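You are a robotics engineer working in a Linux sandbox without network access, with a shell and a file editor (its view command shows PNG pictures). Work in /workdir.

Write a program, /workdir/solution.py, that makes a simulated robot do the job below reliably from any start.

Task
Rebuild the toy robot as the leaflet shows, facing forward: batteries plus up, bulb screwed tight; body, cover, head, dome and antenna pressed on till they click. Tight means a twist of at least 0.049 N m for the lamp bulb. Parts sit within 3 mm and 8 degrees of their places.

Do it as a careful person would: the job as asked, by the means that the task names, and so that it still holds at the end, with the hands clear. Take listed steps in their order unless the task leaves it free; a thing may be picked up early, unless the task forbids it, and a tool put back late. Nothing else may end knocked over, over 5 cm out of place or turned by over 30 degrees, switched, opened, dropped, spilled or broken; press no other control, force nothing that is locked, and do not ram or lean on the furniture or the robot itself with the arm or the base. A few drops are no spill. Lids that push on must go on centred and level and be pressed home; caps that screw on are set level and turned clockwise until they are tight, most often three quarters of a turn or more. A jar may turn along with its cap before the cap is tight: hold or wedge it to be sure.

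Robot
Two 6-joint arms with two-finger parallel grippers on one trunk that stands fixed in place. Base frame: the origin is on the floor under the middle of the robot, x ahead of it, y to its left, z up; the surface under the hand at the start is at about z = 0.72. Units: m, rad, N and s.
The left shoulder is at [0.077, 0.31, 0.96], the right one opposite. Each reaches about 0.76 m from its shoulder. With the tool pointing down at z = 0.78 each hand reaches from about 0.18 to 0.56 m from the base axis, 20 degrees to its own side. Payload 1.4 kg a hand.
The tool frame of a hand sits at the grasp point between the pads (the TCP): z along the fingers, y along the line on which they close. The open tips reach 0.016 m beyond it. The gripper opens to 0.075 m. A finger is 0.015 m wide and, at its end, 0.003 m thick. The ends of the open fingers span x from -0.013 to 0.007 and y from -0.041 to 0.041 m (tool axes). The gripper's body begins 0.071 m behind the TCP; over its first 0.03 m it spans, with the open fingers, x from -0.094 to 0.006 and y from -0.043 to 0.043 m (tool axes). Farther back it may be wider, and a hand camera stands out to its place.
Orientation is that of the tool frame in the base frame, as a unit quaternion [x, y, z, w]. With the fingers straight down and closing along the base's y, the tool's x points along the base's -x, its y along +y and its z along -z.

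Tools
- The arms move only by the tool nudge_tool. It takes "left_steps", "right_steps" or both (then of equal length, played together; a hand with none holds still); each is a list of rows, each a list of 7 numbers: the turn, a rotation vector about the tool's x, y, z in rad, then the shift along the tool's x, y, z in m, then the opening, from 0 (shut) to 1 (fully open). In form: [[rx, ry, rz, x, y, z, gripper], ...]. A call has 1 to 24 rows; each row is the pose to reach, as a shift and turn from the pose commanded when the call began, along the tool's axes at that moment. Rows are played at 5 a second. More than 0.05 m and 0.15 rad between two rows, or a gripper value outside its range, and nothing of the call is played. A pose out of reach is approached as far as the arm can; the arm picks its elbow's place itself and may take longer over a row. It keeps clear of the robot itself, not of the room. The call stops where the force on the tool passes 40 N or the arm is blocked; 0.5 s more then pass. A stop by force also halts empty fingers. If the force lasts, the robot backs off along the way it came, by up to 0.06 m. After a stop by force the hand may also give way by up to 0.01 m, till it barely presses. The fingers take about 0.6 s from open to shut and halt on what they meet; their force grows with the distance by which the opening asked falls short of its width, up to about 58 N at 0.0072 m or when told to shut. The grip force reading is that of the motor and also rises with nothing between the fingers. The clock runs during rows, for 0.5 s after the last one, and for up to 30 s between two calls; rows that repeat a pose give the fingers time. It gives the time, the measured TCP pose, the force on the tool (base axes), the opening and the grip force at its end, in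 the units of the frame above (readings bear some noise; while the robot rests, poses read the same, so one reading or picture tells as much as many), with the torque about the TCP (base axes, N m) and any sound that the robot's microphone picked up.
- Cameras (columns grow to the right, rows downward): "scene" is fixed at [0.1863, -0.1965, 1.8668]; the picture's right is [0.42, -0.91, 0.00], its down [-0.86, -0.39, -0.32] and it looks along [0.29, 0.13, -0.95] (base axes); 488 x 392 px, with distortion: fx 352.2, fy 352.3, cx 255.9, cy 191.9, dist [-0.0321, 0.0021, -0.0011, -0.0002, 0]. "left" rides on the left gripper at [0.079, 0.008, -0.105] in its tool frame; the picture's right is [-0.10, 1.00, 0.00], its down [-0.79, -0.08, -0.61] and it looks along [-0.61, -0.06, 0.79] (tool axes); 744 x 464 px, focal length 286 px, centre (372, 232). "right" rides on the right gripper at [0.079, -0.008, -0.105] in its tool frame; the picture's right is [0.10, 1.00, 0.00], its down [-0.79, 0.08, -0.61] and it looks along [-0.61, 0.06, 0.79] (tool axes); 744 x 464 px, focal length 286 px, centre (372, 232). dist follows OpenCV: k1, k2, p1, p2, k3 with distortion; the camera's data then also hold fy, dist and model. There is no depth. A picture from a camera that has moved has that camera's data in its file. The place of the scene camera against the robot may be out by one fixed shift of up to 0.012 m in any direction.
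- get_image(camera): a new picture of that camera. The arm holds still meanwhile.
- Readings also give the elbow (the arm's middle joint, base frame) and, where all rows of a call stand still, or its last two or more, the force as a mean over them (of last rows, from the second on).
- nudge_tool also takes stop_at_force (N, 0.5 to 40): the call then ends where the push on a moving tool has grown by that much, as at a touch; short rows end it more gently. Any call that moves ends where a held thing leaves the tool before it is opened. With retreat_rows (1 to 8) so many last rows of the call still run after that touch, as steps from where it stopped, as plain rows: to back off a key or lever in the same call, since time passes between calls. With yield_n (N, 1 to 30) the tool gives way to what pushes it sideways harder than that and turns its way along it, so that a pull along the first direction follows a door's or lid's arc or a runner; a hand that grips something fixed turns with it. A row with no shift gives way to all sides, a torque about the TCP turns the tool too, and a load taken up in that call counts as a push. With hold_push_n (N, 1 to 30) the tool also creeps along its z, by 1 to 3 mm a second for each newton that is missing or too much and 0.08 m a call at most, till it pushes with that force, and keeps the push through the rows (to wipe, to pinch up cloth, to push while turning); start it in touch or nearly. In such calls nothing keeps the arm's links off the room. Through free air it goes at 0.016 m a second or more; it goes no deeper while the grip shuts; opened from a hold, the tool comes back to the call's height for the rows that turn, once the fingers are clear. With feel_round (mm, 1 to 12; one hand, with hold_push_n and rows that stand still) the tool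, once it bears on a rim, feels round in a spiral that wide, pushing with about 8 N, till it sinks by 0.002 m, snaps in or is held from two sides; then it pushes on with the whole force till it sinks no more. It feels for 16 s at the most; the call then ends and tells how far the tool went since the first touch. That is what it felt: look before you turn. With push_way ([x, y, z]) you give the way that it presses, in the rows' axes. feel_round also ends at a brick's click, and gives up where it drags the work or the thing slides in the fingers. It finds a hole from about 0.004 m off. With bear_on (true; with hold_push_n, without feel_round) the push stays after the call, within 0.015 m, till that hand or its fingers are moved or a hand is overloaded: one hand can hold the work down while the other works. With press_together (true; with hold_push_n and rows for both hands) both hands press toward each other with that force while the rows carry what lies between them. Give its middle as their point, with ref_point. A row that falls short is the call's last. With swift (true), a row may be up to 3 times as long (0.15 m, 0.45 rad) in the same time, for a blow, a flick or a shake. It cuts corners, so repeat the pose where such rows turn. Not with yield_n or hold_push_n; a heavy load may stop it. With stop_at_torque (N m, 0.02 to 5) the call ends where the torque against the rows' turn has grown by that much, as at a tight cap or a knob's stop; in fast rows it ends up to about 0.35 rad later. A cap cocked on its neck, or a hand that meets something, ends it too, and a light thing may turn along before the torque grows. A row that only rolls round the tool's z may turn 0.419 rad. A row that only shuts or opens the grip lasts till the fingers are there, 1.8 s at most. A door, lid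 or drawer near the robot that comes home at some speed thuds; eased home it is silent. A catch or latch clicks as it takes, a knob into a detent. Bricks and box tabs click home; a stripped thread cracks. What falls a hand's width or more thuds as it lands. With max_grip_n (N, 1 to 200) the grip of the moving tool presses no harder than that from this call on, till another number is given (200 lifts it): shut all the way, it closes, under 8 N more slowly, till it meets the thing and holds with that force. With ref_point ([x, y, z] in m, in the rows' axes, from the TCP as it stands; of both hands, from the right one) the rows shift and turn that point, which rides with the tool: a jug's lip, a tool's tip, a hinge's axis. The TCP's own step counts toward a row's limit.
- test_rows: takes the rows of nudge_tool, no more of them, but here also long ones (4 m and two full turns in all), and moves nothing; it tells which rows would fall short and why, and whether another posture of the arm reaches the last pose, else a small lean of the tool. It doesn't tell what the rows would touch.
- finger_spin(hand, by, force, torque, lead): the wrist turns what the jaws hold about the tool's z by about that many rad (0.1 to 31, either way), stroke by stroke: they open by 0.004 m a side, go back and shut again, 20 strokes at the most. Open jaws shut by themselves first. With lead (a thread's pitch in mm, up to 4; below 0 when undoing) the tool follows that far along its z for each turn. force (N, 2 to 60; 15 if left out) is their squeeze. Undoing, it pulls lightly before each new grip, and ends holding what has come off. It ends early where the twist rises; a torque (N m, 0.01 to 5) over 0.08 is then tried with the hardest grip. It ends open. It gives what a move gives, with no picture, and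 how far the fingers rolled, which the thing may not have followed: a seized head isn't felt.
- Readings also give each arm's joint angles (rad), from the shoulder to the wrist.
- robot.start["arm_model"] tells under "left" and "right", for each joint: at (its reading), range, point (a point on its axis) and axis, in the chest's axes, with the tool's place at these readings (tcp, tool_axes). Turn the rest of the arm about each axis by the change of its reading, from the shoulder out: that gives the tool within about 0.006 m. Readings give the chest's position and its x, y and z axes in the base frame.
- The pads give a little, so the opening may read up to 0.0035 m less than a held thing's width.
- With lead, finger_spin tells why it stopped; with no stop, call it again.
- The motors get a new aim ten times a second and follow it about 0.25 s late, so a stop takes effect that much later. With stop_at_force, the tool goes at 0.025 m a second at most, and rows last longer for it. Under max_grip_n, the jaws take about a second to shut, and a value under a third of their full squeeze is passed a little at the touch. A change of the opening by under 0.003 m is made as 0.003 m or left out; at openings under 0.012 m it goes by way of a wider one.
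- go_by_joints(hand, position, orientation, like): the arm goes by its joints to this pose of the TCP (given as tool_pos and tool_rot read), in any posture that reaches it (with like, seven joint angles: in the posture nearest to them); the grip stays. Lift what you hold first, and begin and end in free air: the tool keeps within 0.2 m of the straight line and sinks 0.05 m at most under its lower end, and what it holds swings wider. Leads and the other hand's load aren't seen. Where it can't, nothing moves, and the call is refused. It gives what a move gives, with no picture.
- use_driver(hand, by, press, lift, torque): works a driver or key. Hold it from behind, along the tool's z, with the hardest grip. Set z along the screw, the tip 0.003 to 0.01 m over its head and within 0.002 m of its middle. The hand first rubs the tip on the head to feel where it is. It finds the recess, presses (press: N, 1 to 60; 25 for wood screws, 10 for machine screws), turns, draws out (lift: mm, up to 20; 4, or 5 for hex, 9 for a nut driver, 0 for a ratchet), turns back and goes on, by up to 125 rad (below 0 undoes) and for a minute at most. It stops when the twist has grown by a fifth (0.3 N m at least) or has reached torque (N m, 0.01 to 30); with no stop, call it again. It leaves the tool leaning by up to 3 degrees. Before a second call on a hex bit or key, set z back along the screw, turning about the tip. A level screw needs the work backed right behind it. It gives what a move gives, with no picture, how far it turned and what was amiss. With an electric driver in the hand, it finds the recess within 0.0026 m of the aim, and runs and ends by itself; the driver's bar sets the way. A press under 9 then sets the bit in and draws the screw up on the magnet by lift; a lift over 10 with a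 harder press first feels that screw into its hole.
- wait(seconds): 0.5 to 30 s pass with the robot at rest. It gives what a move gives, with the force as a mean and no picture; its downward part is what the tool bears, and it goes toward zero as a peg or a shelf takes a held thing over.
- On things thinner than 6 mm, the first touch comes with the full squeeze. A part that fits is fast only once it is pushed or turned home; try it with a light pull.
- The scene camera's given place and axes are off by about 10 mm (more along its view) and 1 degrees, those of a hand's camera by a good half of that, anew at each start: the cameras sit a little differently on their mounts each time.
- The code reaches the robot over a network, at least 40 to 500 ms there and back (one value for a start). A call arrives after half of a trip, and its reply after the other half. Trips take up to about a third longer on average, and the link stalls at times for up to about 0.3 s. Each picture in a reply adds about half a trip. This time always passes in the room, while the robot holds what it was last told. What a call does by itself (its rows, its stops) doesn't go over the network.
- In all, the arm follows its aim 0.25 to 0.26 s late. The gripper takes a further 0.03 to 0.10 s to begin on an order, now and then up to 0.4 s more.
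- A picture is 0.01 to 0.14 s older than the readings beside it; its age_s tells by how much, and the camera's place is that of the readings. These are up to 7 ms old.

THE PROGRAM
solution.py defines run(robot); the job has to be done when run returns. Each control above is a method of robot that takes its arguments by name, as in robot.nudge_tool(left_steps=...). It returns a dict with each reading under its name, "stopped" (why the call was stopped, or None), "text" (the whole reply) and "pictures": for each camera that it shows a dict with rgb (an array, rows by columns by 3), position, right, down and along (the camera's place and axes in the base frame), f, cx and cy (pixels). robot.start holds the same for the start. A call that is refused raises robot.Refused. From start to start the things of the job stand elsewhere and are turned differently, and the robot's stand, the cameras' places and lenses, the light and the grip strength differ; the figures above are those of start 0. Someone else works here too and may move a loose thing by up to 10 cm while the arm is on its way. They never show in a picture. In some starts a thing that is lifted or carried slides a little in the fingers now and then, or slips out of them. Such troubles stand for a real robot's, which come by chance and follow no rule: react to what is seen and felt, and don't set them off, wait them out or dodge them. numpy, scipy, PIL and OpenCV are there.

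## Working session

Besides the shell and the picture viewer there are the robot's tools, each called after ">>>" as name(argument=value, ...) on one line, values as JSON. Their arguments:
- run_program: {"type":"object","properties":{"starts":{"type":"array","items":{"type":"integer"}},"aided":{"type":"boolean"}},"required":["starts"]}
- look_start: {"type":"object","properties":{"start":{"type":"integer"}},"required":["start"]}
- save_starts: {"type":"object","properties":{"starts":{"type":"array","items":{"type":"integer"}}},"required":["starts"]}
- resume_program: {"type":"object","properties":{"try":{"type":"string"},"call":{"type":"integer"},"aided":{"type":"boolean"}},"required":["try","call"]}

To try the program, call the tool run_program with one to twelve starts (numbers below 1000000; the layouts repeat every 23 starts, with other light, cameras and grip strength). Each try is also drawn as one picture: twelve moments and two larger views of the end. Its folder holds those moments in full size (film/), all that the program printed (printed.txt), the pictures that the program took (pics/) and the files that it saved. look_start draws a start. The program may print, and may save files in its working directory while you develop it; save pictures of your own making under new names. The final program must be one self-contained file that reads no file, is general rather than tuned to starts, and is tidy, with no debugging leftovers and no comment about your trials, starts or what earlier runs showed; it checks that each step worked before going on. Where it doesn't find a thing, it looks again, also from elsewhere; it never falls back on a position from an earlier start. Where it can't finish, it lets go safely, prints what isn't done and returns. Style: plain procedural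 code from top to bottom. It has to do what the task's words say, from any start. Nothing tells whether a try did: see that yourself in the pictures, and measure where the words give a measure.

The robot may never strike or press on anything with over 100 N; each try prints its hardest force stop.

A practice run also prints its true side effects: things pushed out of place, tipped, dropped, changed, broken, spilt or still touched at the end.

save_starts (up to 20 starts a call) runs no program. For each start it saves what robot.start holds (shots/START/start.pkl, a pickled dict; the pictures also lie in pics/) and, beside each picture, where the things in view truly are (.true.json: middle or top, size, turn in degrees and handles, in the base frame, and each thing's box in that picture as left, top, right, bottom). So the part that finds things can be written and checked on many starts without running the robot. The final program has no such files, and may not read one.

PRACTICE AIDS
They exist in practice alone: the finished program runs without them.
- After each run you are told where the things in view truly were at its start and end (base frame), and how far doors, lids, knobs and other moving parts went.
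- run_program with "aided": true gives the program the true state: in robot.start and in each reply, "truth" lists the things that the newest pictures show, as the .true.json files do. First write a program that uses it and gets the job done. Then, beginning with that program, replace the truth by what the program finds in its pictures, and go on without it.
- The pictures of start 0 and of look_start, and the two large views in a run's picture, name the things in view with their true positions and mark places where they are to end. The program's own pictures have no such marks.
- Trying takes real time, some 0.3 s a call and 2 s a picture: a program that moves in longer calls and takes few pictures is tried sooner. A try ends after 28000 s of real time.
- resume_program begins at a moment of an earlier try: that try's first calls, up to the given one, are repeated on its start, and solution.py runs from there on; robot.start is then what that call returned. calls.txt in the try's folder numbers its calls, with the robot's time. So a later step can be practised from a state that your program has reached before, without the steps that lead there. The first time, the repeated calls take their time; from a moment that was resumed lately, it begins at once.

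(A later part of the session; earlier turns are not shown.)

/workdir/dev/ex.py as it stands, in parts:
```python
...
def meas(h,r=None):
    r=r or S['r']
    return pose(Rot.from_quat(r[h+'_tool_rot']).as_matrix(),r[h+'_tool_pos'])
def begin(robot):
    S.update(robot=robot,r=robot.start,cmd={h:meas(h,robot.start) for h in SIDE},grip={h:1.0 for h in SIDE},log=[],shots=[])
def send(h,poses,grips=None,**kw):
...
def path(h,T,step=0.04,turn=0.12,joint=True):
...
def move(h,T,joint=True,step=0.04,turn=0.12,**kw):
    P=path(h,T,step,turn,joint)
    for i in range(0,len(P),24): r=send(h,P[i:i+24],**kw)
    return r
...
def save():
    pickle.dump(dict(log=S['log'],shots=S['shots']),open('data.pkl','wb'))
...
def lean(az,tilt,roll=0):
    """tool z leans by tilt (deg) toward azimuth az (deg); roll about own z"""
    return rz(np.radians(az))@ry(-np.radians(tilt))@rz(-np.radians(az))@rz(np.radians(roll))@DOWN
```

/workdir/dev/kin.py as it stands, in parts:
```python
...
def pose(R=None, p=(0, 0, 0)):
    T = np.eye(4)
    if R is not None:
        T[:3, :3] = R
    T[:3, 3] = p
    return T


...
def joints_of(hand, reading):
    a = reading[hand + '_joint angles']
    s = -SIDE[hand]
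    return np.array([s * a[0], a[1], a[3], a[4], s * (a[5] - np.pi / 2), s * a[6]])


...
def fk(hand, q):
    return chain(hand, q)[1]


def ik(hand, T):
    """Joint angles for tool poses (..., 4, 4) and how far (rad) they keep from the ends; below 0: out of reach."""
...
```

View /workdir/tmp/a.png

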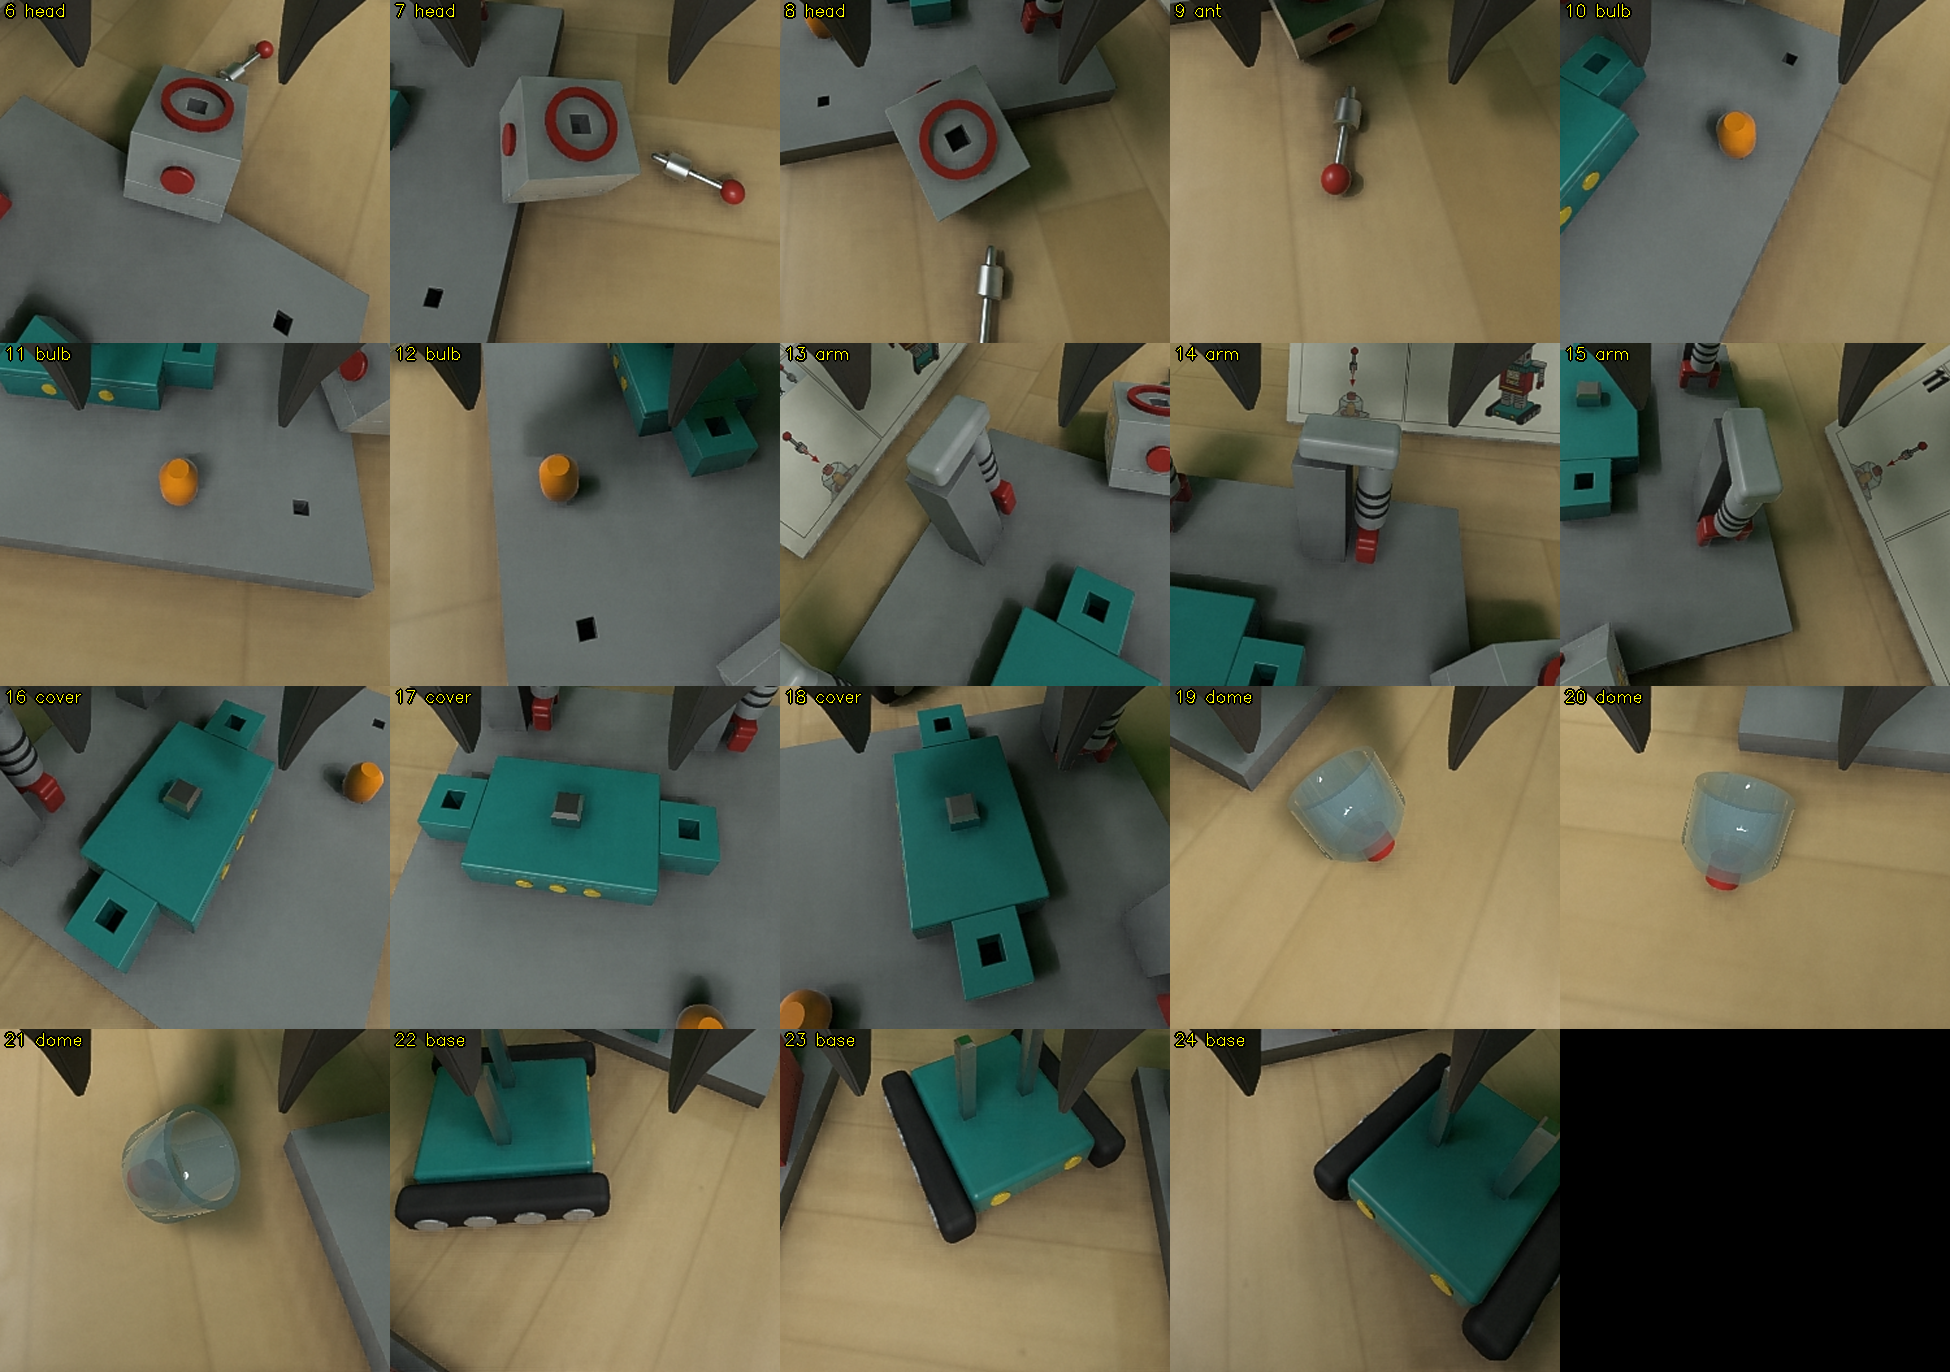

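View /workdir/tmp/b.png

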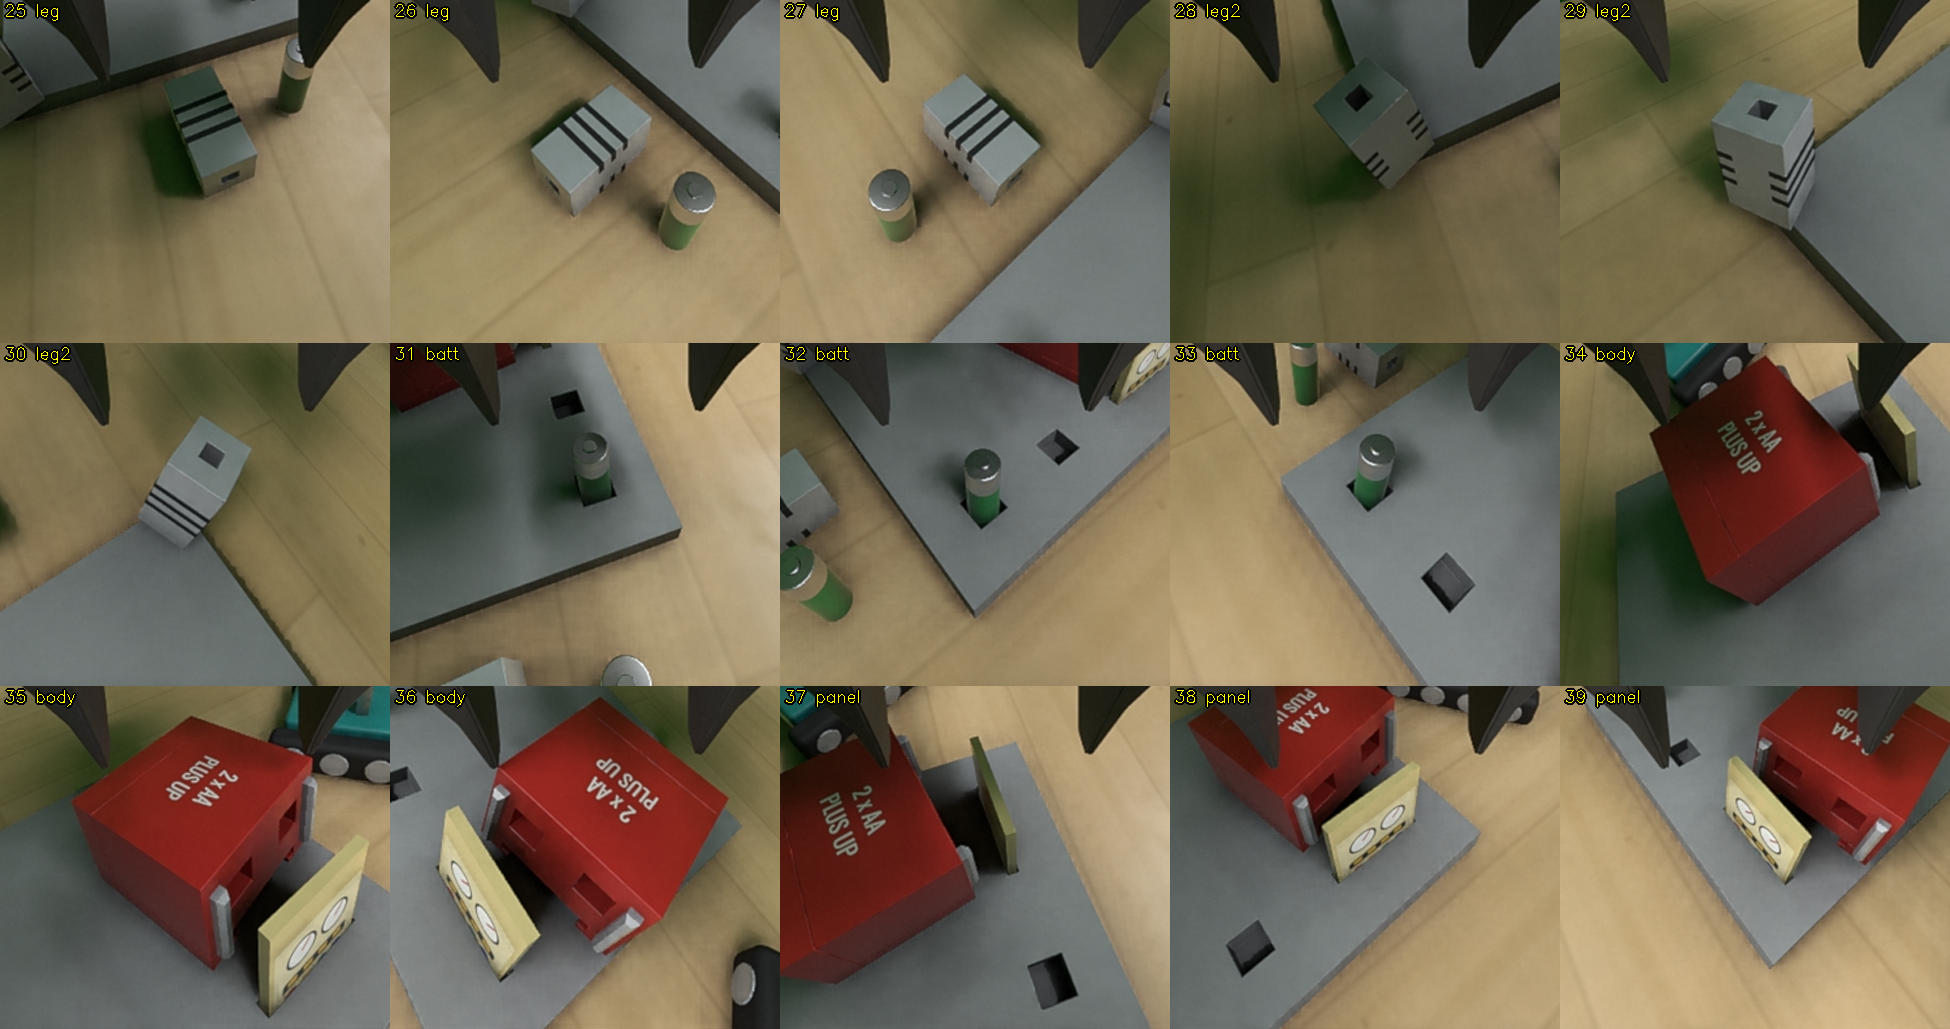

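```bash
cd /workdir; cat > solution.py <<'E'
import sys; sys.path.insert(0,'/workdir/dev')
from ex import *
def run(robot):
    begin(robot)
    t0=time.time()
    for h,T in (('right',pose(lean(0,0),[0.36,-0.2,0.88])),('left',pose(lean(0,45,60),[0.55,0.3,0.92]))):
        move(h,T); q0=ik(h,T)[0]
        def go(d,n=1):
            r=send(h,[fk(h,q0+d*np.array([1,1,-1,1,1,1]))]*n)
            print('%.3f'%d,r['t'],np.round((joints_of(h,r)-q0)*1000),r[h+'_ft_force'],r[h+'_wrist_torque'])
        def wait(s):
            r=robot.wait(seconds=s); print('wait ',r['t'],np.round((joints_of(h,r)-q0)*1000),r[h+'_ft_force'],r[h+'_wrist_torque'])
        for d in (0,0.03,0.06): go(d)
        wait(0.5);wait(3)
        for d in np.arange(0.05,-0.041,-0.01): go(d)
        wait(0.5);wait(3)
        for d in np.arange(-0.03,0.041,0.01): go(d)
        for d in np.arange(0.042,0.051,0.002): go(d)
        wait(3)
        for d in (0,0.05,0,0.05,0): go(d,2)
    print(time.time()-t0)
    save()
E
```

```text
(no output)
```

>>> run_program(starts=[1,2,3])

```text
start 1: the program ran to its end; ended at 80 s after 74 calls; force stops 0; side effects: none; picture: runs/007_start1/film.png
truly, at the start (base frame, m): track base middle [0.556, -0.174, 0.767], turned -77.0 degrees; robot leg middle [0.662, 0.185, 0.733], turned 2.0 degrees; robot leg middle [0.536, 0.103, 0.761], turned 175.0 degrees; battery middle [0.49, 0.11, 0.748], turned -90.0 degrees; battery middle [0.513, 0.17, 0.744], turned 71.0 degrees; dial panel middle [0.49, -0.012, 0.754], turned -90.0 degrees; robot arm middle [0.62, -0.315, 0.779], turned -90.0 degrees; robot arm middle [0.62, -0.42, 0.779], turned -90.0 degrees; robot body middle [0.586, -0.025, 0.762], turned -103.0 degrees; shoulder cover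 middle [0.552, -0.35, 0.751], turned -90.0 degrees; robot head middle [0.691, -0.497, 0.742], turned -92.0 degrees; lamp bulb middle [0.514, -0.55, 0.727], turned 37.0 degrees; lamp dome middle [0.368, -0.298, 0.739], turned 109.0 degrees; antenna middle [0.454, -0.474, 0.726], turned -180.0 degrees; foam block middle [0.555, -0.38, 0.762], turned -90.0 degrees
truly, at the end (base frame, m): track base middle [0.556, -0.174, 0.767], turned -77.0 degrees; robot leg middle [0.662, 0.185, 0.733], turned 2.0 degrees; robot leg middle [0.536, 0.103, 0.761], turned 175.0 degrees; battery middle [0.49, 0.11, 0.748], turned -90.0 degrees; battery middle [0.513, 0.17, 0.744], turned 71.0 degrees; dial panel middle [0.49, -0.012, 0.754], turned -90.0 degrees; robot arm middle [0.62, -0.315, 0.779], turned -90.0 degrees; robot arm middle [0.62, -0.42, 0.779], turned -90.0 degrees; robot body middle [0.586, -0.025, 0.762], turned -103.0 degrees; shoulder cover middle [0.552, -0.35, 0.751], turned -90.0 degrees; robot head middle [0.691, -0.497, 0.742], turned -92.0 degrees; lamp bulb middle [0.514, -0.55, 0.727], turned 37.0 degrees; lamp dome middle [0.368, -0.298, 0.739], turned 109.0 degrees; antenna middle [0.454, -0.474, 0.726], turned -180.0 degrees; foam block middle [0.555, -0.38, 0.762], turned -90.0 degrees; foam block middle [0.555, 0.04, 0.728], turned -90.0 degrees
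9.9 [ 49.  42. -45.  50.  43.  46.] [-3.1, -0.7, -0.5] [0.02, -0.04, 0.02]
0.040 50.7 [ 47.  41. -45.  50.  41.  46.] [-0.3, 1.6, 0.5] [0.02, -0.02, -0.08]
0.030 51.5 [ 40.  41. -45.  48.  41.  43.] [3.6, 2.2, 0.7] [0.02, 0.08, -0.06]
0.020 52.3 [ 29.  41. -36.  39.  38.  36.] [4.7, 2.4, 0.5] [-0.01, 0.05, -0.08]
0.010 53.0 [ 17.  39. -29.  32.  27.  23.] [5.8, 1.1, -0.7] [0.01, 0.06, -0.07]
-0.000 53.8 [  5.  27. -21.  25.  10.  11.] [6.7, 1.7, -0.2] [0.02, 0.1, -0.08]
-0.010 54.6 [-2. 18. -8.  9.  6.  4.] [6.2, 1.9, 0.0] [-0.05, 0.11, -0.07]
-0.020 55.3 [-16.   4.   6.  -1.  -9.  -6.] [6.5, 2.0, -0.7] [-0.01, 0.1, -0.14]
-0.030 56.1 [-25.  -3.  11.  -6. -20. -20.] [6.2, 2.1, 0.0] [0.02, 0.08, -0.07]
-0.040 56.8 [-33. -15.  27. -24. -23. -27.] [6.8, 1.9, -0.7] [0.01, 0.09, -0.08]
wait  57.9 [-33. -15.  27. -26. -25. -29.] [6.4, 1.8, -0.7] [0.03, 0.09, -0.04]
wait  61.5 [-33. -15.  28. -26. -25. -29.] [5.9, 2.1, -0.9] [0.0, 0.1, -0.09]
-0.030 62.2 [-30. -15.  28. -26. -23. -27.] [3.7, 0.4, 0.4] [-0.02, 0.07, -0.03]
-0.020 63.0 [-26. -15.  28. -26. -22. -26.] [-0.7, -0.5, -1.3] [-0.02, -0.02, 0.04]
-0.010 63.9 [-12. -13.  28. -24. -18. -20.] [-2.9, -1.1, -1.7] [0.02, -0.09, 0.08]
0.000 64.6 [  0. -13.  20. -20.  -8. -10.] [-6.5, -1.2, -0.7] [0.01, -0.09, 0.06]
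0.010 65.5 [  3. -10.  11. -10.  -6.  -5.] [-6.1, -1.3, -0.2] [0.04, -0.09, 0.08]
0.020 66.2 [17.  4. -1.  4.  5.  9.] [-6.4, -1.6, -0.6] [0.02, -0.06, 0.07]
0.030 67.0 [26. 11. -7.  9. 18. 16.] [-6.9, -1.3, -0.7] [0.03, -0.1, 0.1]
0.040 67.8 [ 35.  20. -15.  18.  25.  30.] [-6.9, -1.6, -0.3] [0.0, -0.06, 0.11]
0.042 68.5 [ 38.  23. -19.  20.  29.  32.] [-6.5, -1.9, -0.4] [0.0, -0.07, 0.08]
0.044 69.3 [ 38.  23. -19.  22.  29.  32.] [-5.4, -2.1, -0.6] [0.03, -0.07, 0.09]
0.046 70.0 [ 40.  25. -19.  22.  31.  32.] [-7.2, -1.9, -0.2] [0.01, -0.04, 0.11]
0.048 70.8 [ 45.  32. -29.  30.  39.  37.] [-6.3, -1.0, -0.6] [0.02, -0.09, 0.06]
0.050 71.6 [ 45.  32. -31.  36.  39.  39.] [-6.8, -2.0, -0.7] [0.05, -0.1, 0.09]
wait  75.1 [ 45.  32. -33.  37.  39.  39.] [-5.6, -1.7, -0.9] [-0.01, -0.09, 0.0]
0.000 76.1 [  3.  30. -22.  27.  13.  13.] [6.7, 1.7, -0.5] [0.0, 0.06, -0.1]
0.050 77.1 [ 47.  32. -27.  30.  34.  36.] [-5.9, -1.7, -0.2] [0.0, -0.08, 0.09]
0.000 78.0 [  1.  29. -19.  23.  11.  13.] [7.0, 1.7, -0.8] [0.0, 0.07, -0.07]
0.050 79.1 [ 50.  32. -26.  29.  36.  39.] [-6.7, -1.2, -1.0] [0.06, -0.1, 0.09]
0.000 80.0 [  3.  29. -17.  23.  13.  15.] [6.2, 1.1, -0.2] [-0.04, 0.07, -0.1]
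87.42948031425476

start 2: the program ran to its end; ended at 89 s after 74 calls; force stops 0; side effects: none; picture: runs/007_start2/film.png
truly, at the start (base frame, m): track base middle [0.535, -0.078, 0.767], turned 58.0 degrees; robot leg middle [0.552, 0.124, 0.761], turned -117.0 degrees; robot leg middle [0.547, 0.262, 0.745], turned -66.0 degrees; battery middle [0.49, 0.21, 0.748], turned -90.0 degrees; battery middle [0.49, 0.16, 0.748], turned -90.0 degrees; dial panel middle [0.49, 0.088, 0.754], turned -90.0 degrees; robot arm middle [0.62, -0.215, 0.779], turned -90.0 degrees; robot arm middle [0.62, -0.32, 0.779], turned -90.0 degrees; robot body middle [0.605, 0.045, 0.762], turned 175.0 degrees; shoulder cover middle [0.552, -0.25, 0.751], turned -90.0 degrees; robot head middle [0.557, -0.398, 0.752], turned 96.0 degrees; lamp bulb middle [0.487, -0.44, 0.727], turned -143.0 degrees; lamp dome middle [0.481, -0.2, 0.755], turned -80.0 degrees; antenna middle [0.466, -0.399, 0.726], turned 19.0 degrees; foam block middle [0.555, -0.28, 0.762], turned -90.0 degrees
truly, at the end (base frame, m): track base middle [0.535, -0.078, 0.767], turned 58.0 degrees; robot leg middle [0.552, 0.124, 0.761], turned -117.0 degrees; robot leg middle [0.547, 0.262, 0.745], turned -66.0 degrees; battery middle [0.49, 0.21, 0.748], turned -90.0 degrees; battery middle [0.49, 0.16, 0.748], turned -90.0 degrees; dial panel middle [0.49, 0.088, 0.754], turned -90.0 degrees; robot arm middle [0.62, -0.215, 0.779], turned -90.0 degrees; robot arm middle [0.62, -0.32, 0.779], turned -90.0 degrees; robot body middle [0.605, 0.045, 0.762], turned 175.0 degrees; shoulder cover middle [0.552, -0.25, 0.751], turned -90.0 degrees; robot head middle [0.557, -0.398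, 0.752], turned 96.0 degrees; lamp bulb middle [0.487, -0.44, 0.727], turned -143.0 degrees; lamp dome middle [0.481, -0.2, 0.755], turned -80.0 degrees; antenna middle [0.466, -0.399, 0.726], turned 19.0 degrees; foam block middle [0.555, 0.14, 0.728], turned -90.0 degrees; foam block middle [0.555, -0.28, 0.762], turned -90.0 degrees
  41. -40.  44.  45.  49.] [-4.4, -0.2, 0.0] [0.0, -0.06, 0.0]
0.040 56.2 [ 47.  41. -40.  44.  43.  49.] [-1.1, 1.1, -0.9] [0.02, 0.0, -0.06]
0.030 57.0 [ 33.  39. -40.  44.  34.  41.] [2.6, 1.0, 0.5] [0.05, 0.03, -0.07]
0.020 57.9 [ 24.  39. -38.  43.  25.  32.] [4.5, 1.2, 0.3] [-0.03, 0.09, -0.07]
0.010 58.9 [ 17.  39. -27.  34.  22.  22.] [5.5, 1.1, -1.0] [0.01, 0.1, -0.09]
-0.000 59.7 [  3.  30. -22.  27.   8.  13.] [6.6, 2.5, -0.4] [-0.01, 0.1, -0.08]
-0.010 60.7 [ -4.  20. -10.  15.   3.   2.] [6.7, 1.3, -0.7] [-0.02, 0.13, -0.05]
-0.020 61.6 [-11.   9.  -0.   2.  -6.  -6.] [5.9, 1.6, -0.8] [0.02, 0.12, -0.03]
-0.030 62.5 [-21.  -3.  16. -12. -15. -17.] [5.4, 1.7, -0.9] [0.0, 0.12, -0.05]
-0.040 63.4 [-32. -12.  23. -19. -25. -22.] [6.8, 0.3, -0.6] [0.02, 0.05, -0.03]
wait  64.6 [-32. -12.  23. -19. -27. -24.] [5.4, 1.4, -1.3] [-0.02, 0.1, -0.08]
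wait  68.2 [-33. -12.  25. -19. -29. -24.] [5.3, 1.5, -1.6] [0.02, 0.11, -0.1]
-0.030 69.2 [-30. -12.  25. -24. -27. -24.] [3.6, 0.1, -0.1] [0.0, 0.07, -0.03]
-0.020 70.1 [-26. -12.  25. -24. -27. -22.] [0.6, -1.2, 0.0] [-0.02, 0.02, 0.03]
-0.010 71.0 [-18. -12.  25. -24. -25. -20.] [-2.0, -1.2, -1.4] [0.02, -0.08, 0.07]
0.000 71.9 [ -4. -10.  18. -19. -11.  -6.] [-5.5, -1.6, -1.6] [0.01, -0.07, 0.06]
0.010 72.8 [  3. -10.   9.  -8.  -4.   1.] [-5.5, -1.2, -0.9] [-0.02, -0.09, 0.1]
0.020 73.7 [10. -1. -0.  4.  1.  8.] [-5.8, -1.7, -0.5] [0.01, -0.1, 0.08]
0.030 74.5 [ 24.  16. -15.  16.  15.  22.] [-6.1, -1.5, -0.2] [0.0, -0.11, 0.1]
0.040 75.4 [ 36.  23. -22.  25.  27.  30.] [-7.3, -1.9, -1.6] [-0.03, -0.07, 0.06]
0.042 76.3 [ 36.  25. -27.  32.  27.  34.] [-5.7, -1.4, -0.5] [0.0, -0.07, 0.11]
0.044 77.2 [ 36.  25. -27.  32.  27.  34.] [-5.6, -1.5, 0.1] [0.05, -0.06, 0.09]
0.046 78.1 [ 36.  25. -27.  32.  29.  36.] [-5.9, -2.1, -0.1] [0.02, -0.02, 0.08]
0.048 79.0 [ 42.  30. -27.  32.  38.  37.] [-5.6, -1.6, -1.2] [0.01, -0.03, 0.07]
0.050 79.8 [ 43.  30. -33.  37.  39.  39.] [-6.7, -1.0, -0.1] [0.03, -0.13, 0.08]
wait  83.5 [ 43.  34. -34.  39.  39.  41.] [-5.9, -2.2, 0.3] [0.0, -0.05, 0.07]
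0.000 84.6 [  5.  29. -12.  16.  11.  13.] [6.7, 1.2, -0.3] [-0.01, 0.09, -0.09]
0.050 85.8 [ 45.  36. -38.  32.  32.  39.] [-6.2, -1.8, -0.2] [0.04, -0.06, 0.11]
0.000 86.9 [  3.  30. -21.  23.  11.  11.] [7.2, 1.0, 0.3] [0.04, 0.11, -0.07]
0.050 88.0 [ 45.  37. -45.  37.  36.  44.] [-5.5, -1.1, -0.4] [0.02, -0.07, 0.11]
0.000 89.0 [  1.  29. -21.  27.  10.  16.] [5.9, 0.8, -1.1] [0.02, 0.1, -0.08]
87.41561198234558

start 3: the program ran to its end; ended at 101 s after 74 calls; force stops 0; side effects: none; picture: runs/007_start3/film.png
truly, at the start (base frame, m): track base middle [0.625, -0.073, 0.767], turned 99.0 degrees; robot leg middle [0.598, 0.309, 0.745], turned 58.0 degrees; robot leg middle [0.49, 0.214, 0.761], turned 83.0 degrees; battery middle [0.527, 0.232, 0.744], turned -172.0 degrees; battery middle [0.487, 0.142, 0.748], turned -91.0 degrees; dial panel middle [0.486, 0.07, 0.754], turned -91.0 degrees; robot arm middle [0.62, -0.215, 0.779], turned -90.0 degrees; robot arm middle [0.62, -0.32, 0.779], turned -90.0 degrees; robot body middle [0.625, 0.062, 0.762], turned 173.0 degrees; shoulder cover middle [0.552, -0.25, 0.751], turned -90.0 degrees; robot head middle [0.578, -0.417, 0.741], turned -132.0 degrees; lamp bulb middle [0.466, -0.406, 0.727], turned 38.0 degrees; lamp dome middle [0.38, -0.178, 0.739], turned -8.0 degrees; antenna middle [0.46, -0.443, 0.726], turned -139.0 degrees; foam block middle [0.555, -0.28, 0.762], turned -90.0 degrees
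truly, at the end (base frame, m): track base middle [0.625, -0.073, 0.767], turned 99.0 degrees; robot leg middle [0.598, 0.309, 0.745], turned 58.0 degrees; robot leg middle [0.49, 0.214, 0.761], turned 83.0 degrees; battery middle [0.527, 0.232, 0.744], turned -172.0 degrees; battery middle [0.487, 0.142, 0.748], turned -91.0 degrees; dial panel middle [0.486, 0.07, 0.754], turned -91.0 degrees; robot arm middle [0.62, -0.215, 0.779], turned -90.0 degrees; robot arm middle [0.62, -0.32, 0.779], turned -90.0 degrees; robot body middle [0.625, 0.062, 0.762], turned 173.0 degrees; shoulder cover middle [0.552, -0.25, 0.751], turned -90.0 degrees; robot head middle [0.578, -0.417, 0.741], turned -132.0 degrees; lamp bulb middle [0.466, -0.406, 0.727], turned 38.0 degrees; lamp dome middle [0.38, -0.178, 0.739], turned -8.0 degrees; antenna middle [0.46, -0.443, 0.726], turned -139.0 degrees; foam block middle [0.555, -0.28, 0.762], turned -90.0 degrees; foam block middle [0.552, 0.121, 0.728], turned -91.0 degrees
1, 0.1]
0.050 62.7 [ 52.  42. -45.  48.  48.  55.] [-3.7, 0.0, 0.0] [0.05, -0.04, -0.02]
0.040 63.9 [ 47.  42. -45.  46.  46.  51.] [3.1, 1.4, 1.7] [0.01, 0.08, -0.11]
0.030 64.9 [ 38.  42. -45.  46.  39.  43.] [3.3, 1.7, 0.5] [-0.03, 0.07, -0.05]
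0.020 66.0 [ 26.  42. -29.  34.  31.  30.] [6.3, 1.7, 0.6] [0.0, 0.09, -0.05]
0.010 67.0 [ 17.  36. -22.  23.  24.  22.] [6.0, 1.5, -1.0] [0.0, 0.07, -0.06]
-0.000 68.0 [ 5. 23. -8. 13.  8.  8.] [6.0, 1.2, 0.3] [-0.01, 0.06, -0.05]
-0.010 69.1 [-7. 15. -3.  8. -4. -5.] [6.7, 2.3, 0.5] [0.02, 0.11, -0.07]
-0.020 70.1 [-14.   6.   6.  -3. -13. -10.] [7.2, 1.4, 0.3] [0.02, 0.12, -0.08]
-0.030 71.2 [-23.  -5.  14. -10. -20. -22.] [6.9, 0.7, 0.2] [-0.01, 0.13, -0.09]
-0.040 72.2 [-32. -15.  25. -17. -30. -34.] [5.6, 1.7, -0.7] [-0.01, 0.13, -0.06]
wait  73.5 [-33. -17.  34. -29. -32. -34.] [5.7, 2.4, -0.6] [-0.05, 0.12, -0.06]
wait  77.3 [-33. -19.  34. -29. -32. -34.] [4.9, 1.4, -0.1] [-0.02, 0.13, -0.05]
-0.030 78.3 [-32. -19.  34. -29. -30. -34.] [2.5, -0.3, -1.6] [0.0, 0.01, -0.01]
-0.020 79.5 [-28. -19.  34. -29. -30. -26.] [-0.3, -1.3, -1.9] [-0.06, -0.05, 0.08]
-0.010 80.5 [-16. -19.  28. -27. -23. -17.] [-5.0, -2.0, -0.9] [0.02, -0.05, 0.04]
0.000 81.6 [ -7. -17.  27. -26. -13. -12.] [-5.7, -0.9, -0.4] [0.02, -0.09, 0.08]
0.010 82.6 [ 5. -6.  6. -8. -2. -1.] [-6.8, -1.4, -1.2] [0.03, -0.09, 0.08]
0.020 83.7 [10. -1.  2.  1.  3.  6.] [-6.3, -1.2, -0.2] [0.03, -0.05, 0.07]
0.030 84.7 [22.  9. -7.  8. 13. 16.] [-6.5, -1.3, -0.5] [0.06, -0.1, 0.07]
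0.040 85.7 [ 33.  20. -19.  22.  24.  27.] [-7.0, -1.2, -1.6] [0.02, -0.07, 0.08]
0.042 86.8 [ 33.  22. -21.  25.  25.  29.] [-7.3, -1.9, -0.4] [0.04, -0.1, 0.08]
0.044 87.8 [ 35.  25. -22.  25.  27.  30.] [-5.8, -1.7, -0.6] [0.01, -0.03, 0.08]
0.046 88.8 [ 38.  25. -22.  25.  29.  32.] [-5.9, -0.9, -0.3] [0.03, -0.03, 0.08]
0.048 89.9 [ 42.  30. -31.  32.  38.  41.] [-4.6, -1.7, -0.5] [0.03, -0.07, 0.07]
0.050 90.9 [ 45.  32. -33.  34.  41.  44.] [-6.4, -1.5, 0.0] [0.03, -0.08, 0.06]
wait  94.8 [ 45.  32. -33.  34.  41.  44.] [-4.8, -1.7, -1.1] [0.05, -0.07, 0.1]
0.000 96.0 [  1.  27. -14.  20.   6.  11.] [6.5, 1.0, -1.2] [0.0, 0.1, -0.06]
0.050 97.3 [ 47.  29. -29.  29.  32.  36.] [-6.2, -1.5, -0.4] [0.04, -0.09, 0.12]
0.000 98.5 [  3.  25. -10.  18.  10.  13.] [6.5, 1.1, -0.7] [-0.01, 0.1, -0.07]
0.050 99.7 [ 47.  25. -24.  25.  34.  37.] [-6.2, -0.9, -0.3] [0.03, -0.07, 0.05]
0.000 101.0 [ 1. 22. -7. 15.  6. 11.] [6.9, 2.3, 0.1] [0.0, 0.13, -0.11]
95.55585098266602
```

```bash
cd /workdir; ls runs; cat runs/*7_start1/printed.txt; tail -qn1 runs/*_start[23]/printed.txt
```

```text
003_start9
004_start9
005_start9
006_start9
007_start1
007_start2
007_start3
0.000 2.1 [ -4. -13.  -6.   6. -11.  -9.] [-0.2, -1.3, 2.1] [0.05, 0.08, 0.05]
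0.030 2.9 [ 26.  13. -13.  17.  14.  17.] [-6.0, -2.7, -1.4] [0.05, 0.0, 0.07]
0.060 3.6 [ 56.  39. -41.  39.  45.  45.] [-4.8, -1.0, -0.5] [0.04, -0.02, 0.04]
wait  4.7 [ 56.  39. -43.  46.  50.  52.] [-5.1, -3.1, -0.1] [0.08, -0.06, 0.05]
wait  8.3 [ 57.  41. -43.  46.  50.  52.] [-5.7, -2.7, -1.3] [0.07, -0.05, 0.03]
0.050 9.0 [ 52.  41. -44.  46.  49.  52.] [-4.9, -1.7, -0.3] [0.02, -0.03, 0.02]
0.040 9.8 [ 47.  39. -44.  46.  49.  50.] [-0.7, 0.6, 0.0] [-0.03, 0.0, -0.09]
0.030 10.6 [ 33.  39. -37.  36.  40.  40.] [4.4, 2.4, 0.7] [-0.06, 0.01, -0.08]
0.020 11.3 [ 22.  39. -34.  33.  29.  26.] [5.5, 1.3, -0.1] [-0.03, 0.02, -0.06]
0.010 12.1 [ 15.  38. -23.  22.  24.  22.] [5.9, 2.8, -0.3] [-0.05, 0.05, -0.01]
-0.000 12.9 [  3.  29. -16.  13.  10.   7.] [4.5, 2.4, -0.2] [-0.07, 0.03, -0.09]
-0.010 13.6 [-4. 18. -8.  5.  3.  1.] [6.4, 1.2, -0.2] [-0.09, 0.03, -0.04]
-0.020 14.4 [-12.   6.   6.  -9.  -7.  -4.] [5.5, 1.9, 0.5] [-0.07, 0.05, -0.06]
-0.030 15.4 [-25.  -6.  17. -22. -19. -18.] [6.7, 1.9, -0.4] [-0.06, 0.03, -0.05]
-0.040 16.1 [-35. -15.  27. -30. -28. -26.] [4.6, 2.0, -0.1] [-0.08, 0.03, -0.04]
wait  17.2 [-35. -15.  27. -30. -28. -28.] [5.6, 2.0, -0.6] [-0.07, 0.03, -0.04]
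wait  20.8 [-37. -15.  29. -30. -28. -28.] [5.1, 1.8, -0.9] [-0.09, 0.04, -0.02]
-0.030 21.5 [-33. -15.  29. -32. -28. -28.] [2.5, 1.4, -1.1] [-0.01, 0.03, -0.05]
-0.020 22.3 [-28. -15.  29. -30. -26. -25.] [-1.0, -1.6, -1.4] [0.04, -0.02, 0.08]
-0.010 23.0 [-16. -15.  24. -22. -19. -19.] [-4.2, -2.2, -0.7] [0.09, -0.02, 0.06]
0.000 23.9 [ -9. -13.  20. -16. -16. -14.] [-4.0, -1.7, -0.3] [0.08, -0.06, 0.05]
0.010 24.7 [  1. -10.  10.  -6.  -4.  -2.] [-5.7, -2.2, -0.6] [0.07, -0.04, 0.07]
0.020 25.5 [15. -3.  1.  5.  7.  7.] [-4.9, -2.4, -0.8] [0.06, -0.03, 0.05]
0.030 26.3 [ 22.  10. -11.  17.  17.  22.] [-5.6, -1.5, -0.6] [0.04, -0.07, 0.06]
0.040 27.0 [ 35.  20. -22.  27.  28.  31.] [-6.3, -1.9, 0.0] [0.02, -0.04, 0.07]
0.042 27.8 [ 36.  22. -25.  31.  31.  33.] [-5.6, -3.0, 0.1] [0.04, -0.04, -0.01]
0.044 28.6 [ 36.  22. -25.  31.  31.  35.] [-5.5, -1.9, 0.3] [0.08, -0.01, 0.03]
0.046 29.3 [ 36.  25. -27.  33.  33.  35.] [-5.6, -2.7, -0.4] [0.06, 0.0, 0.07]
0.048 30.1 [ 40.  27. -30.  34.  33.  35.] [-5.7, -2.7, -1.1] [0.06, 0.0, 0.08]
0.050 30.8 [ 43.  29. -32.  38.  42.  43.] [-5.1, -2.6, -0.9] [0.06, -0.07, 0.05]
wait  34.4 [ 45.  29. -34.  39.  42.  45.] [-6.3, -2.4, 0.4] [0.07, -0.01, 0.05]
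0.000 35.4 [ 0. 18. -4.  8. 10. 10.] [6.1, 2.3, 0.1] [-0.03, 0.04, -0.07]
0.050 36.3 [ 47.  32. -37.  38.  38.  36.] [-5.1, -2.1, 0.5] [0.06, -0.05, 0.04]
0.000 37.3 [ 0. 22. -4.  5.  9. 10.] [5.2, 1.4, -0.3] [-0.05, 0.06, -0.07]
0.050 38.2 [ 47.  31. -30.  33.  40.  40.] [-5.4, -2.7, 0.0] [0.06, 0.0, 0.05]
0.000 39.2 [ 0. 22. -9. 10. 12. 14.] [5.7, 2.5, 0.3] [-0.03, 0.03, -0.03]
0.000 42.9 [  5.  29. -15.  16.  -9.   9.] [7.7, 1.6, -0.2] [0.1, 0.08, 0.03]
0.030 43.8 [ 26.  30. -17.  16.  15.  18.] [-1.1, -0.9, -1.0] [0.02, 0.02, 0.09]
0.060 44.5 [ 52.  37. -43.  43.  34.  41.] [-6.1, -1.8, -1.2] [0.02, -0.1, 0.09]
wait  45.6 [ 52.  42. -45.  50.  43.  48.] [-5.5, -1.5, 0.0] [0.04, -0.06, 0.05]
wait  49.2 [ 54.  42. -45.  50.  43.  48.] [-5.5, -1.2, -0.5] [0.03, -0.07, 0.1]
0.050 49.9 [ 49.  42. -45.  50.  43.  46.] [-3.1, -0.7, -0.5] [0.02, -0.04, 0.02]
0.040 50.7 [ 47.  41. -45.  50.  41.  46.] [-0.3, 1.6, 0.5] [0.02, -0.02, -0.08]
0.030 51.5 [ 40.  41. -45.  48.  41.  43.] [3.6, 2.2, 0.7] [0.02, 0.08, -0.06]
0.020 52.3 [ 29.  41. -36.  39.  38.  36.] [4.7, 2.4, 0.5] [-0.01, 0.05, -0.08]
0.010 53.0 [ 17.  39. -29.  32.  27.  23.] [5.8, 1.1, -0.7] [0.01, 0.06, -0.07]
-0.000 53.8 [  5.  27. -21.  25.  10.  11.] [6.7, 1.7, -0.2] [0.02, 0.1, -0.08]
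-0.010 54.6 [-2. 18. -8.  9.  6.  4.] [6.2, 1.9, 0.0] [-0.05, 0.11, -0.07]
-0.020 55.3 [-16.   4.   6.  -1.  -9.  -6.] [6.5, 2.0, -0.7] [-0.01, 0.1, -0.14]
-0.030 56.1 [-25.  -3.  11.  -6. -20. -20.] [6.2, 2.1, 0.0] [0.02, 0.08, -0.07]
-0.040 56.8 [-33. -15.  27. -24. -23. -27.] [6.8, 1.9, -0.7] [0.01, 0.09, -0.08]
wait  57.9 [-33. -15.  27. -26. -25. -29.] [6.4, 1.8, -0.7] [0.03, 0.09, -0.04]
wait  61.5 [-33. -15.  28. -26. -25. -29.] [5.9, 2.1, -0.9] [0.0, 0.1, -0.09]
-0.030 62.2 [-30. -15.  28. -26. -23. -27.] [3.7, 0.4, 0.4] [-0.02, 0.07, -0.03]
-0.020 63.0 [-26. -15.  28. -26. -22. -26.] [-0.7, -0.5, -1.3] [-0.02, -0.02, 0.04]
-0.010 63.9 [-12. -13.  28. -24. -18. -20.] [-2.9, -1.1, -1.7] [0.02, -0.09, 0.08]
0.000 64.6 [  0. -13.  20. -20.  -8. -10.] [-6.5, -1.2, -0.7] [0.01, -0.09, 0.06]
0.010 65.5 [  3. -10.  11. -10.  -6.  -5.] [-6.1, -1.3, -0.2] [0.04, -0.09, 0.08]
0.020 66.2 [17.  4. -1.  4.  5.  9.] [-6.4, -1.6, -0.6] [0.02, -0.06, 0.07]
0.030 67.0 [26. 11. -7.  9. 18. 16.] [-6.9, -1.3, -0.7] [0.03, -0.1, 0.1]
0.040 67.8 [ 35.  20. -15.  18.  25.  30.] [-6.9, -1.6, -0.3] [0.0, -0.06, 0.11]
0.042 68.5 [ 38.  23. -19.  20.  29.  32.] [-6.5, -1.9, -0.4] [0.0, -0.07, 0.08]
0.044 69.3 [ 38.  23. -19.  22.  29.  32.] [-5.4, -2.1, -0.6] [0.03, -0.07, 0.09]
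0.046 70.0 [ 40.  25. -19.  22.  31.  32.] [-7.2, -1.9, -0.2] [0.01, -0.04, 0.11]
0.048 70.8 [ 45.  32. -29.  30.  39.  37.] [-6.3, -1.0, -0.6] [0.02, -0.09, 0.06]
0.050 71.6 [ 45.  32. -31.  36.  39.  39.] [-6.8, -2.0, -0.7] [0.05, -0.1, 0.09]
wait  75.1 [ 45.  32. -33.  37.  39.  39.] [-5.6, -1.7, -0.9] [-0.01, -0.09, 0.0]
0.000 76.1 [  3.  30. -22.  27.  13.  13.] [6.7, 1.7, -0.5] [0.0, 0.06, -0.1]
0.050 77.1 [ 47.  32. -27.  30.  34.  36.] [-5.9, -1.7, -0.2] [0.0, -0.08, 0.09]
0.000 78.0 [  1.  29. -19.  23.  11.  13.] [7.0, 1.7, -0.8] [0.0, 0.07, -0.07]
0.050 79.1 [ 50.  32. -26.  29.  36.  39.] [-6.7, -1.2, -1.0] [0.06, -0.1, 0.09]
0.000 80.0 [  3.  29. -17.  23.  13.  15.] [6.2, 1.1, -0.2] [-0.04, 0.07, -0.1]
87.42948031425476
87.41561198234558
95.55585098266602
```

```bash
cd /workdir; python3 - <<'E'
import sys; sys.path.insert(0,'/workdir/dev')
from ex import *
L=pickle.load(open('runs/007_start1/data.pkl','rb'))['log']
pm=None
for i,l in enumerate(L[1:34]):
    M=meas(l['h'],l['r']);C=l['cmd']
    if pm is not None: print(i,np.round((C[:3,3]-pc[:3,3])*1e3,1),np.round((M[:3,3]-pm[:3,3])*1e3,1),'lag',np.round((M[:3,3]-C[:3,3])*1e3,1),np.round((ik(l['h'],M)[0]-ik(l['h'],C)[0])*1e3))
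    pm=M;pc=C
E
```

```text
1 [-1.5  5.5 -2.1] [-4.5  4.9 -6.4] lag [-1.5  0.2  1.1] [ -5. -16.  17. -12. -17. -13.]
2 [-1.6  5.5 -2. ] [-0.3  5.9 -1.7] lag [-0.1  0.5  1.4] [ -4. -20.  19. -20. -14. -15.]
3 [ 0.6 -1.8  0.7] [-0.1 -1.7  0.9] lag [-0.8  0.7  1.7] [  3. -10.   7.  -3.   1.   4.]
4 [ 0.5 -1.8  0.7] [ 0.8 -1.4 -0.1] lag [-0.5  1.1  0.9] [ 6. -1. -3.  5.  7.  9.]
5 [ 0.5 -1.8  0.7] [ 1.5 -3.1 -1.3] lag [ 0.4 -0.1 -1.1] [ 2.  8. -6.  4.  9. 11.]
6 [ 0.5 -1.8  0.7] [ 0.3 -2.3 -0.7] lag [ 0.2 -0.6 -2.5] [  2.  18. -13.  12.  10.   7.]
7 [ 0.5 -1.8  0.7] [-0.2 -1.7 -2.2] lag [-0.5 -0.5 -5.4] [  4.  28. -14.  11.  12.  11.]
8 [ 0.5 -1.9  0.7] [ 0.7 -2.1  1.2] lag [-0.3 -0.7 -4.9] [  3.  28. -15.  13.  11.   7.]
9 [ 0.5 -1.9  0.7] [ 0.5 -1.2  1.2] lag [-0.3 -0.  -4.4] [  5.  27. -16.  14.  12.  11.]
10 [ 0.5 -1.9  0.7] [ 0.5 -1.6  0.6] lag [-0.3  0.2 -4.5] [  6.  27. -15.  13.  13.  14.]
11 [ 0.5 -1.9  0.7] [ 0.8 -1.9  1.2] lag [ 0.1  0.2 -4. ] [  5.  22. -12.   9.  12.  15.]
12 [ 0.5 -1.9  0.7] [ 0.  -2.1 -0.3] lag [-0.4 -0.1 -5.1] [  4.  27. -13.  10.  11.  12.]
13 [-0.5  1.9 -0.7] [-0.4  0.5  0. ] lag [-0.3 -1.4 -4.3] [-4. 16. -2.  0.  1.  2.]
14 [-0.5  1.9 -0.7] [-1.1  1.6 -0.2] lag [-1.  -1.7 -3.8] [-7.  6.  9. -8. -6. -5.]
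15 [-0.5  1.9 -0.7] [-1.1  2.6  1.1] lag [-1.6 -0.9 -2. ] [ -5.  -5.  16. -12. -10.  -9.]
16 [-0.5  1.9 -0.7] [-0.7  1.5  0.8] lag [-1.8 -1.3 -0.5] [ -9. -14.  22. -16. -16. -15.]
17 [-0.5  1.9 -0.7] [0.6 2.3 1.6] lag [-0.7 -0.9  1.8] [ -8. -21.  20. -16. -14. -14.]
18 [-0.5  1.8 -0.7] [-1.1  2.2 -0.6] lag [-1.3 -0.5  1.9] [ -6. -22.  21. -15. -15. -12.]
19 [-0.5  1.8 -0.7] [-0.6  1.3 -0.9] lag [-1.4 -1.   1.7] [ -7. -20.  20. -14. -12.  -7.]
20 [-0.5  1.8 -0.7] [-0.6  2.7 -0.6] lag [-1.4 -0.2  1.8] [ -5. -20.  19. -13. -13.  -8.]
21 [-0.1  0.4 -0.1] [-0.2 -0.5  0.1] lag [-1.5 -1.1  2. ] [ -6. -20.  19. -12. -11. -10.]
22 [-0.1  0.4 -0.1] [0.1 0.2 0.1] lag [-1.3 -1.2  2.2] [ -8. -22.  20. -13. -14. -10.]
23 [-0.1  0.4 -0.1] [ 0.  -0.2 -0.6] lag [-1.2 -1.8  1.8] [ -9. -21.  20. -13. -12. -11.]
24 [-0.1  0.4 -0.1] [0.1 1.4 0.3] lag [-1.  -0.8  2.2] [ -7. -21.  18. -13. -14. -13.]
25 [-0.1  0.4 -0.1] [-0.1  0.1  0.3] lag [-1.  -1.   2.7] [ -6. -21.  17. -11.  -9.  -5.]
26 [ 2.6 -9.2  3.5] [  2.2 -10.   -3.9] lag [-1.4 -1.8 -4.7] [ 1. 21. -6. 10. 12.  9.]
27 [-2.6  9.2 -3.5] [-1.2 11.4  3.6] lag [0.  0.4 2.4] [ -3. -18.  13. -13. -10. -12.]
28 [ 2.6 -9.2  3.5] [  1.4 -10.9  -4.4] lag [-1.2 -1.3 -5.5] [ 1. 23. -5.  6. 10. 11.]
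29 [-2.6  9.2 -3.5] [-2.  10.6  3.8] lag [-0.6  0.1  1.8] [ -3. -20.  18. -16. -10. -11.]
30 [ 2.6 -9.2  3.5] [  2.5 -10.9  -2.8] lag [-0.7 -1.6 -4.5] [  0.  23. -10.  11.  12.  12.]
31 [190. 500.  40.] [186.9 506.3  31.6] lag [ -3.8   4.7 -12.9] [  5.  29. -22.  43. -11.  35.]
32 [-0.  0.  0.] [ 4.2 -0.1  2.9] lag [  0.4   4.6 -10. ] [  6.  29. -19.  19.  -7.  10.]
```

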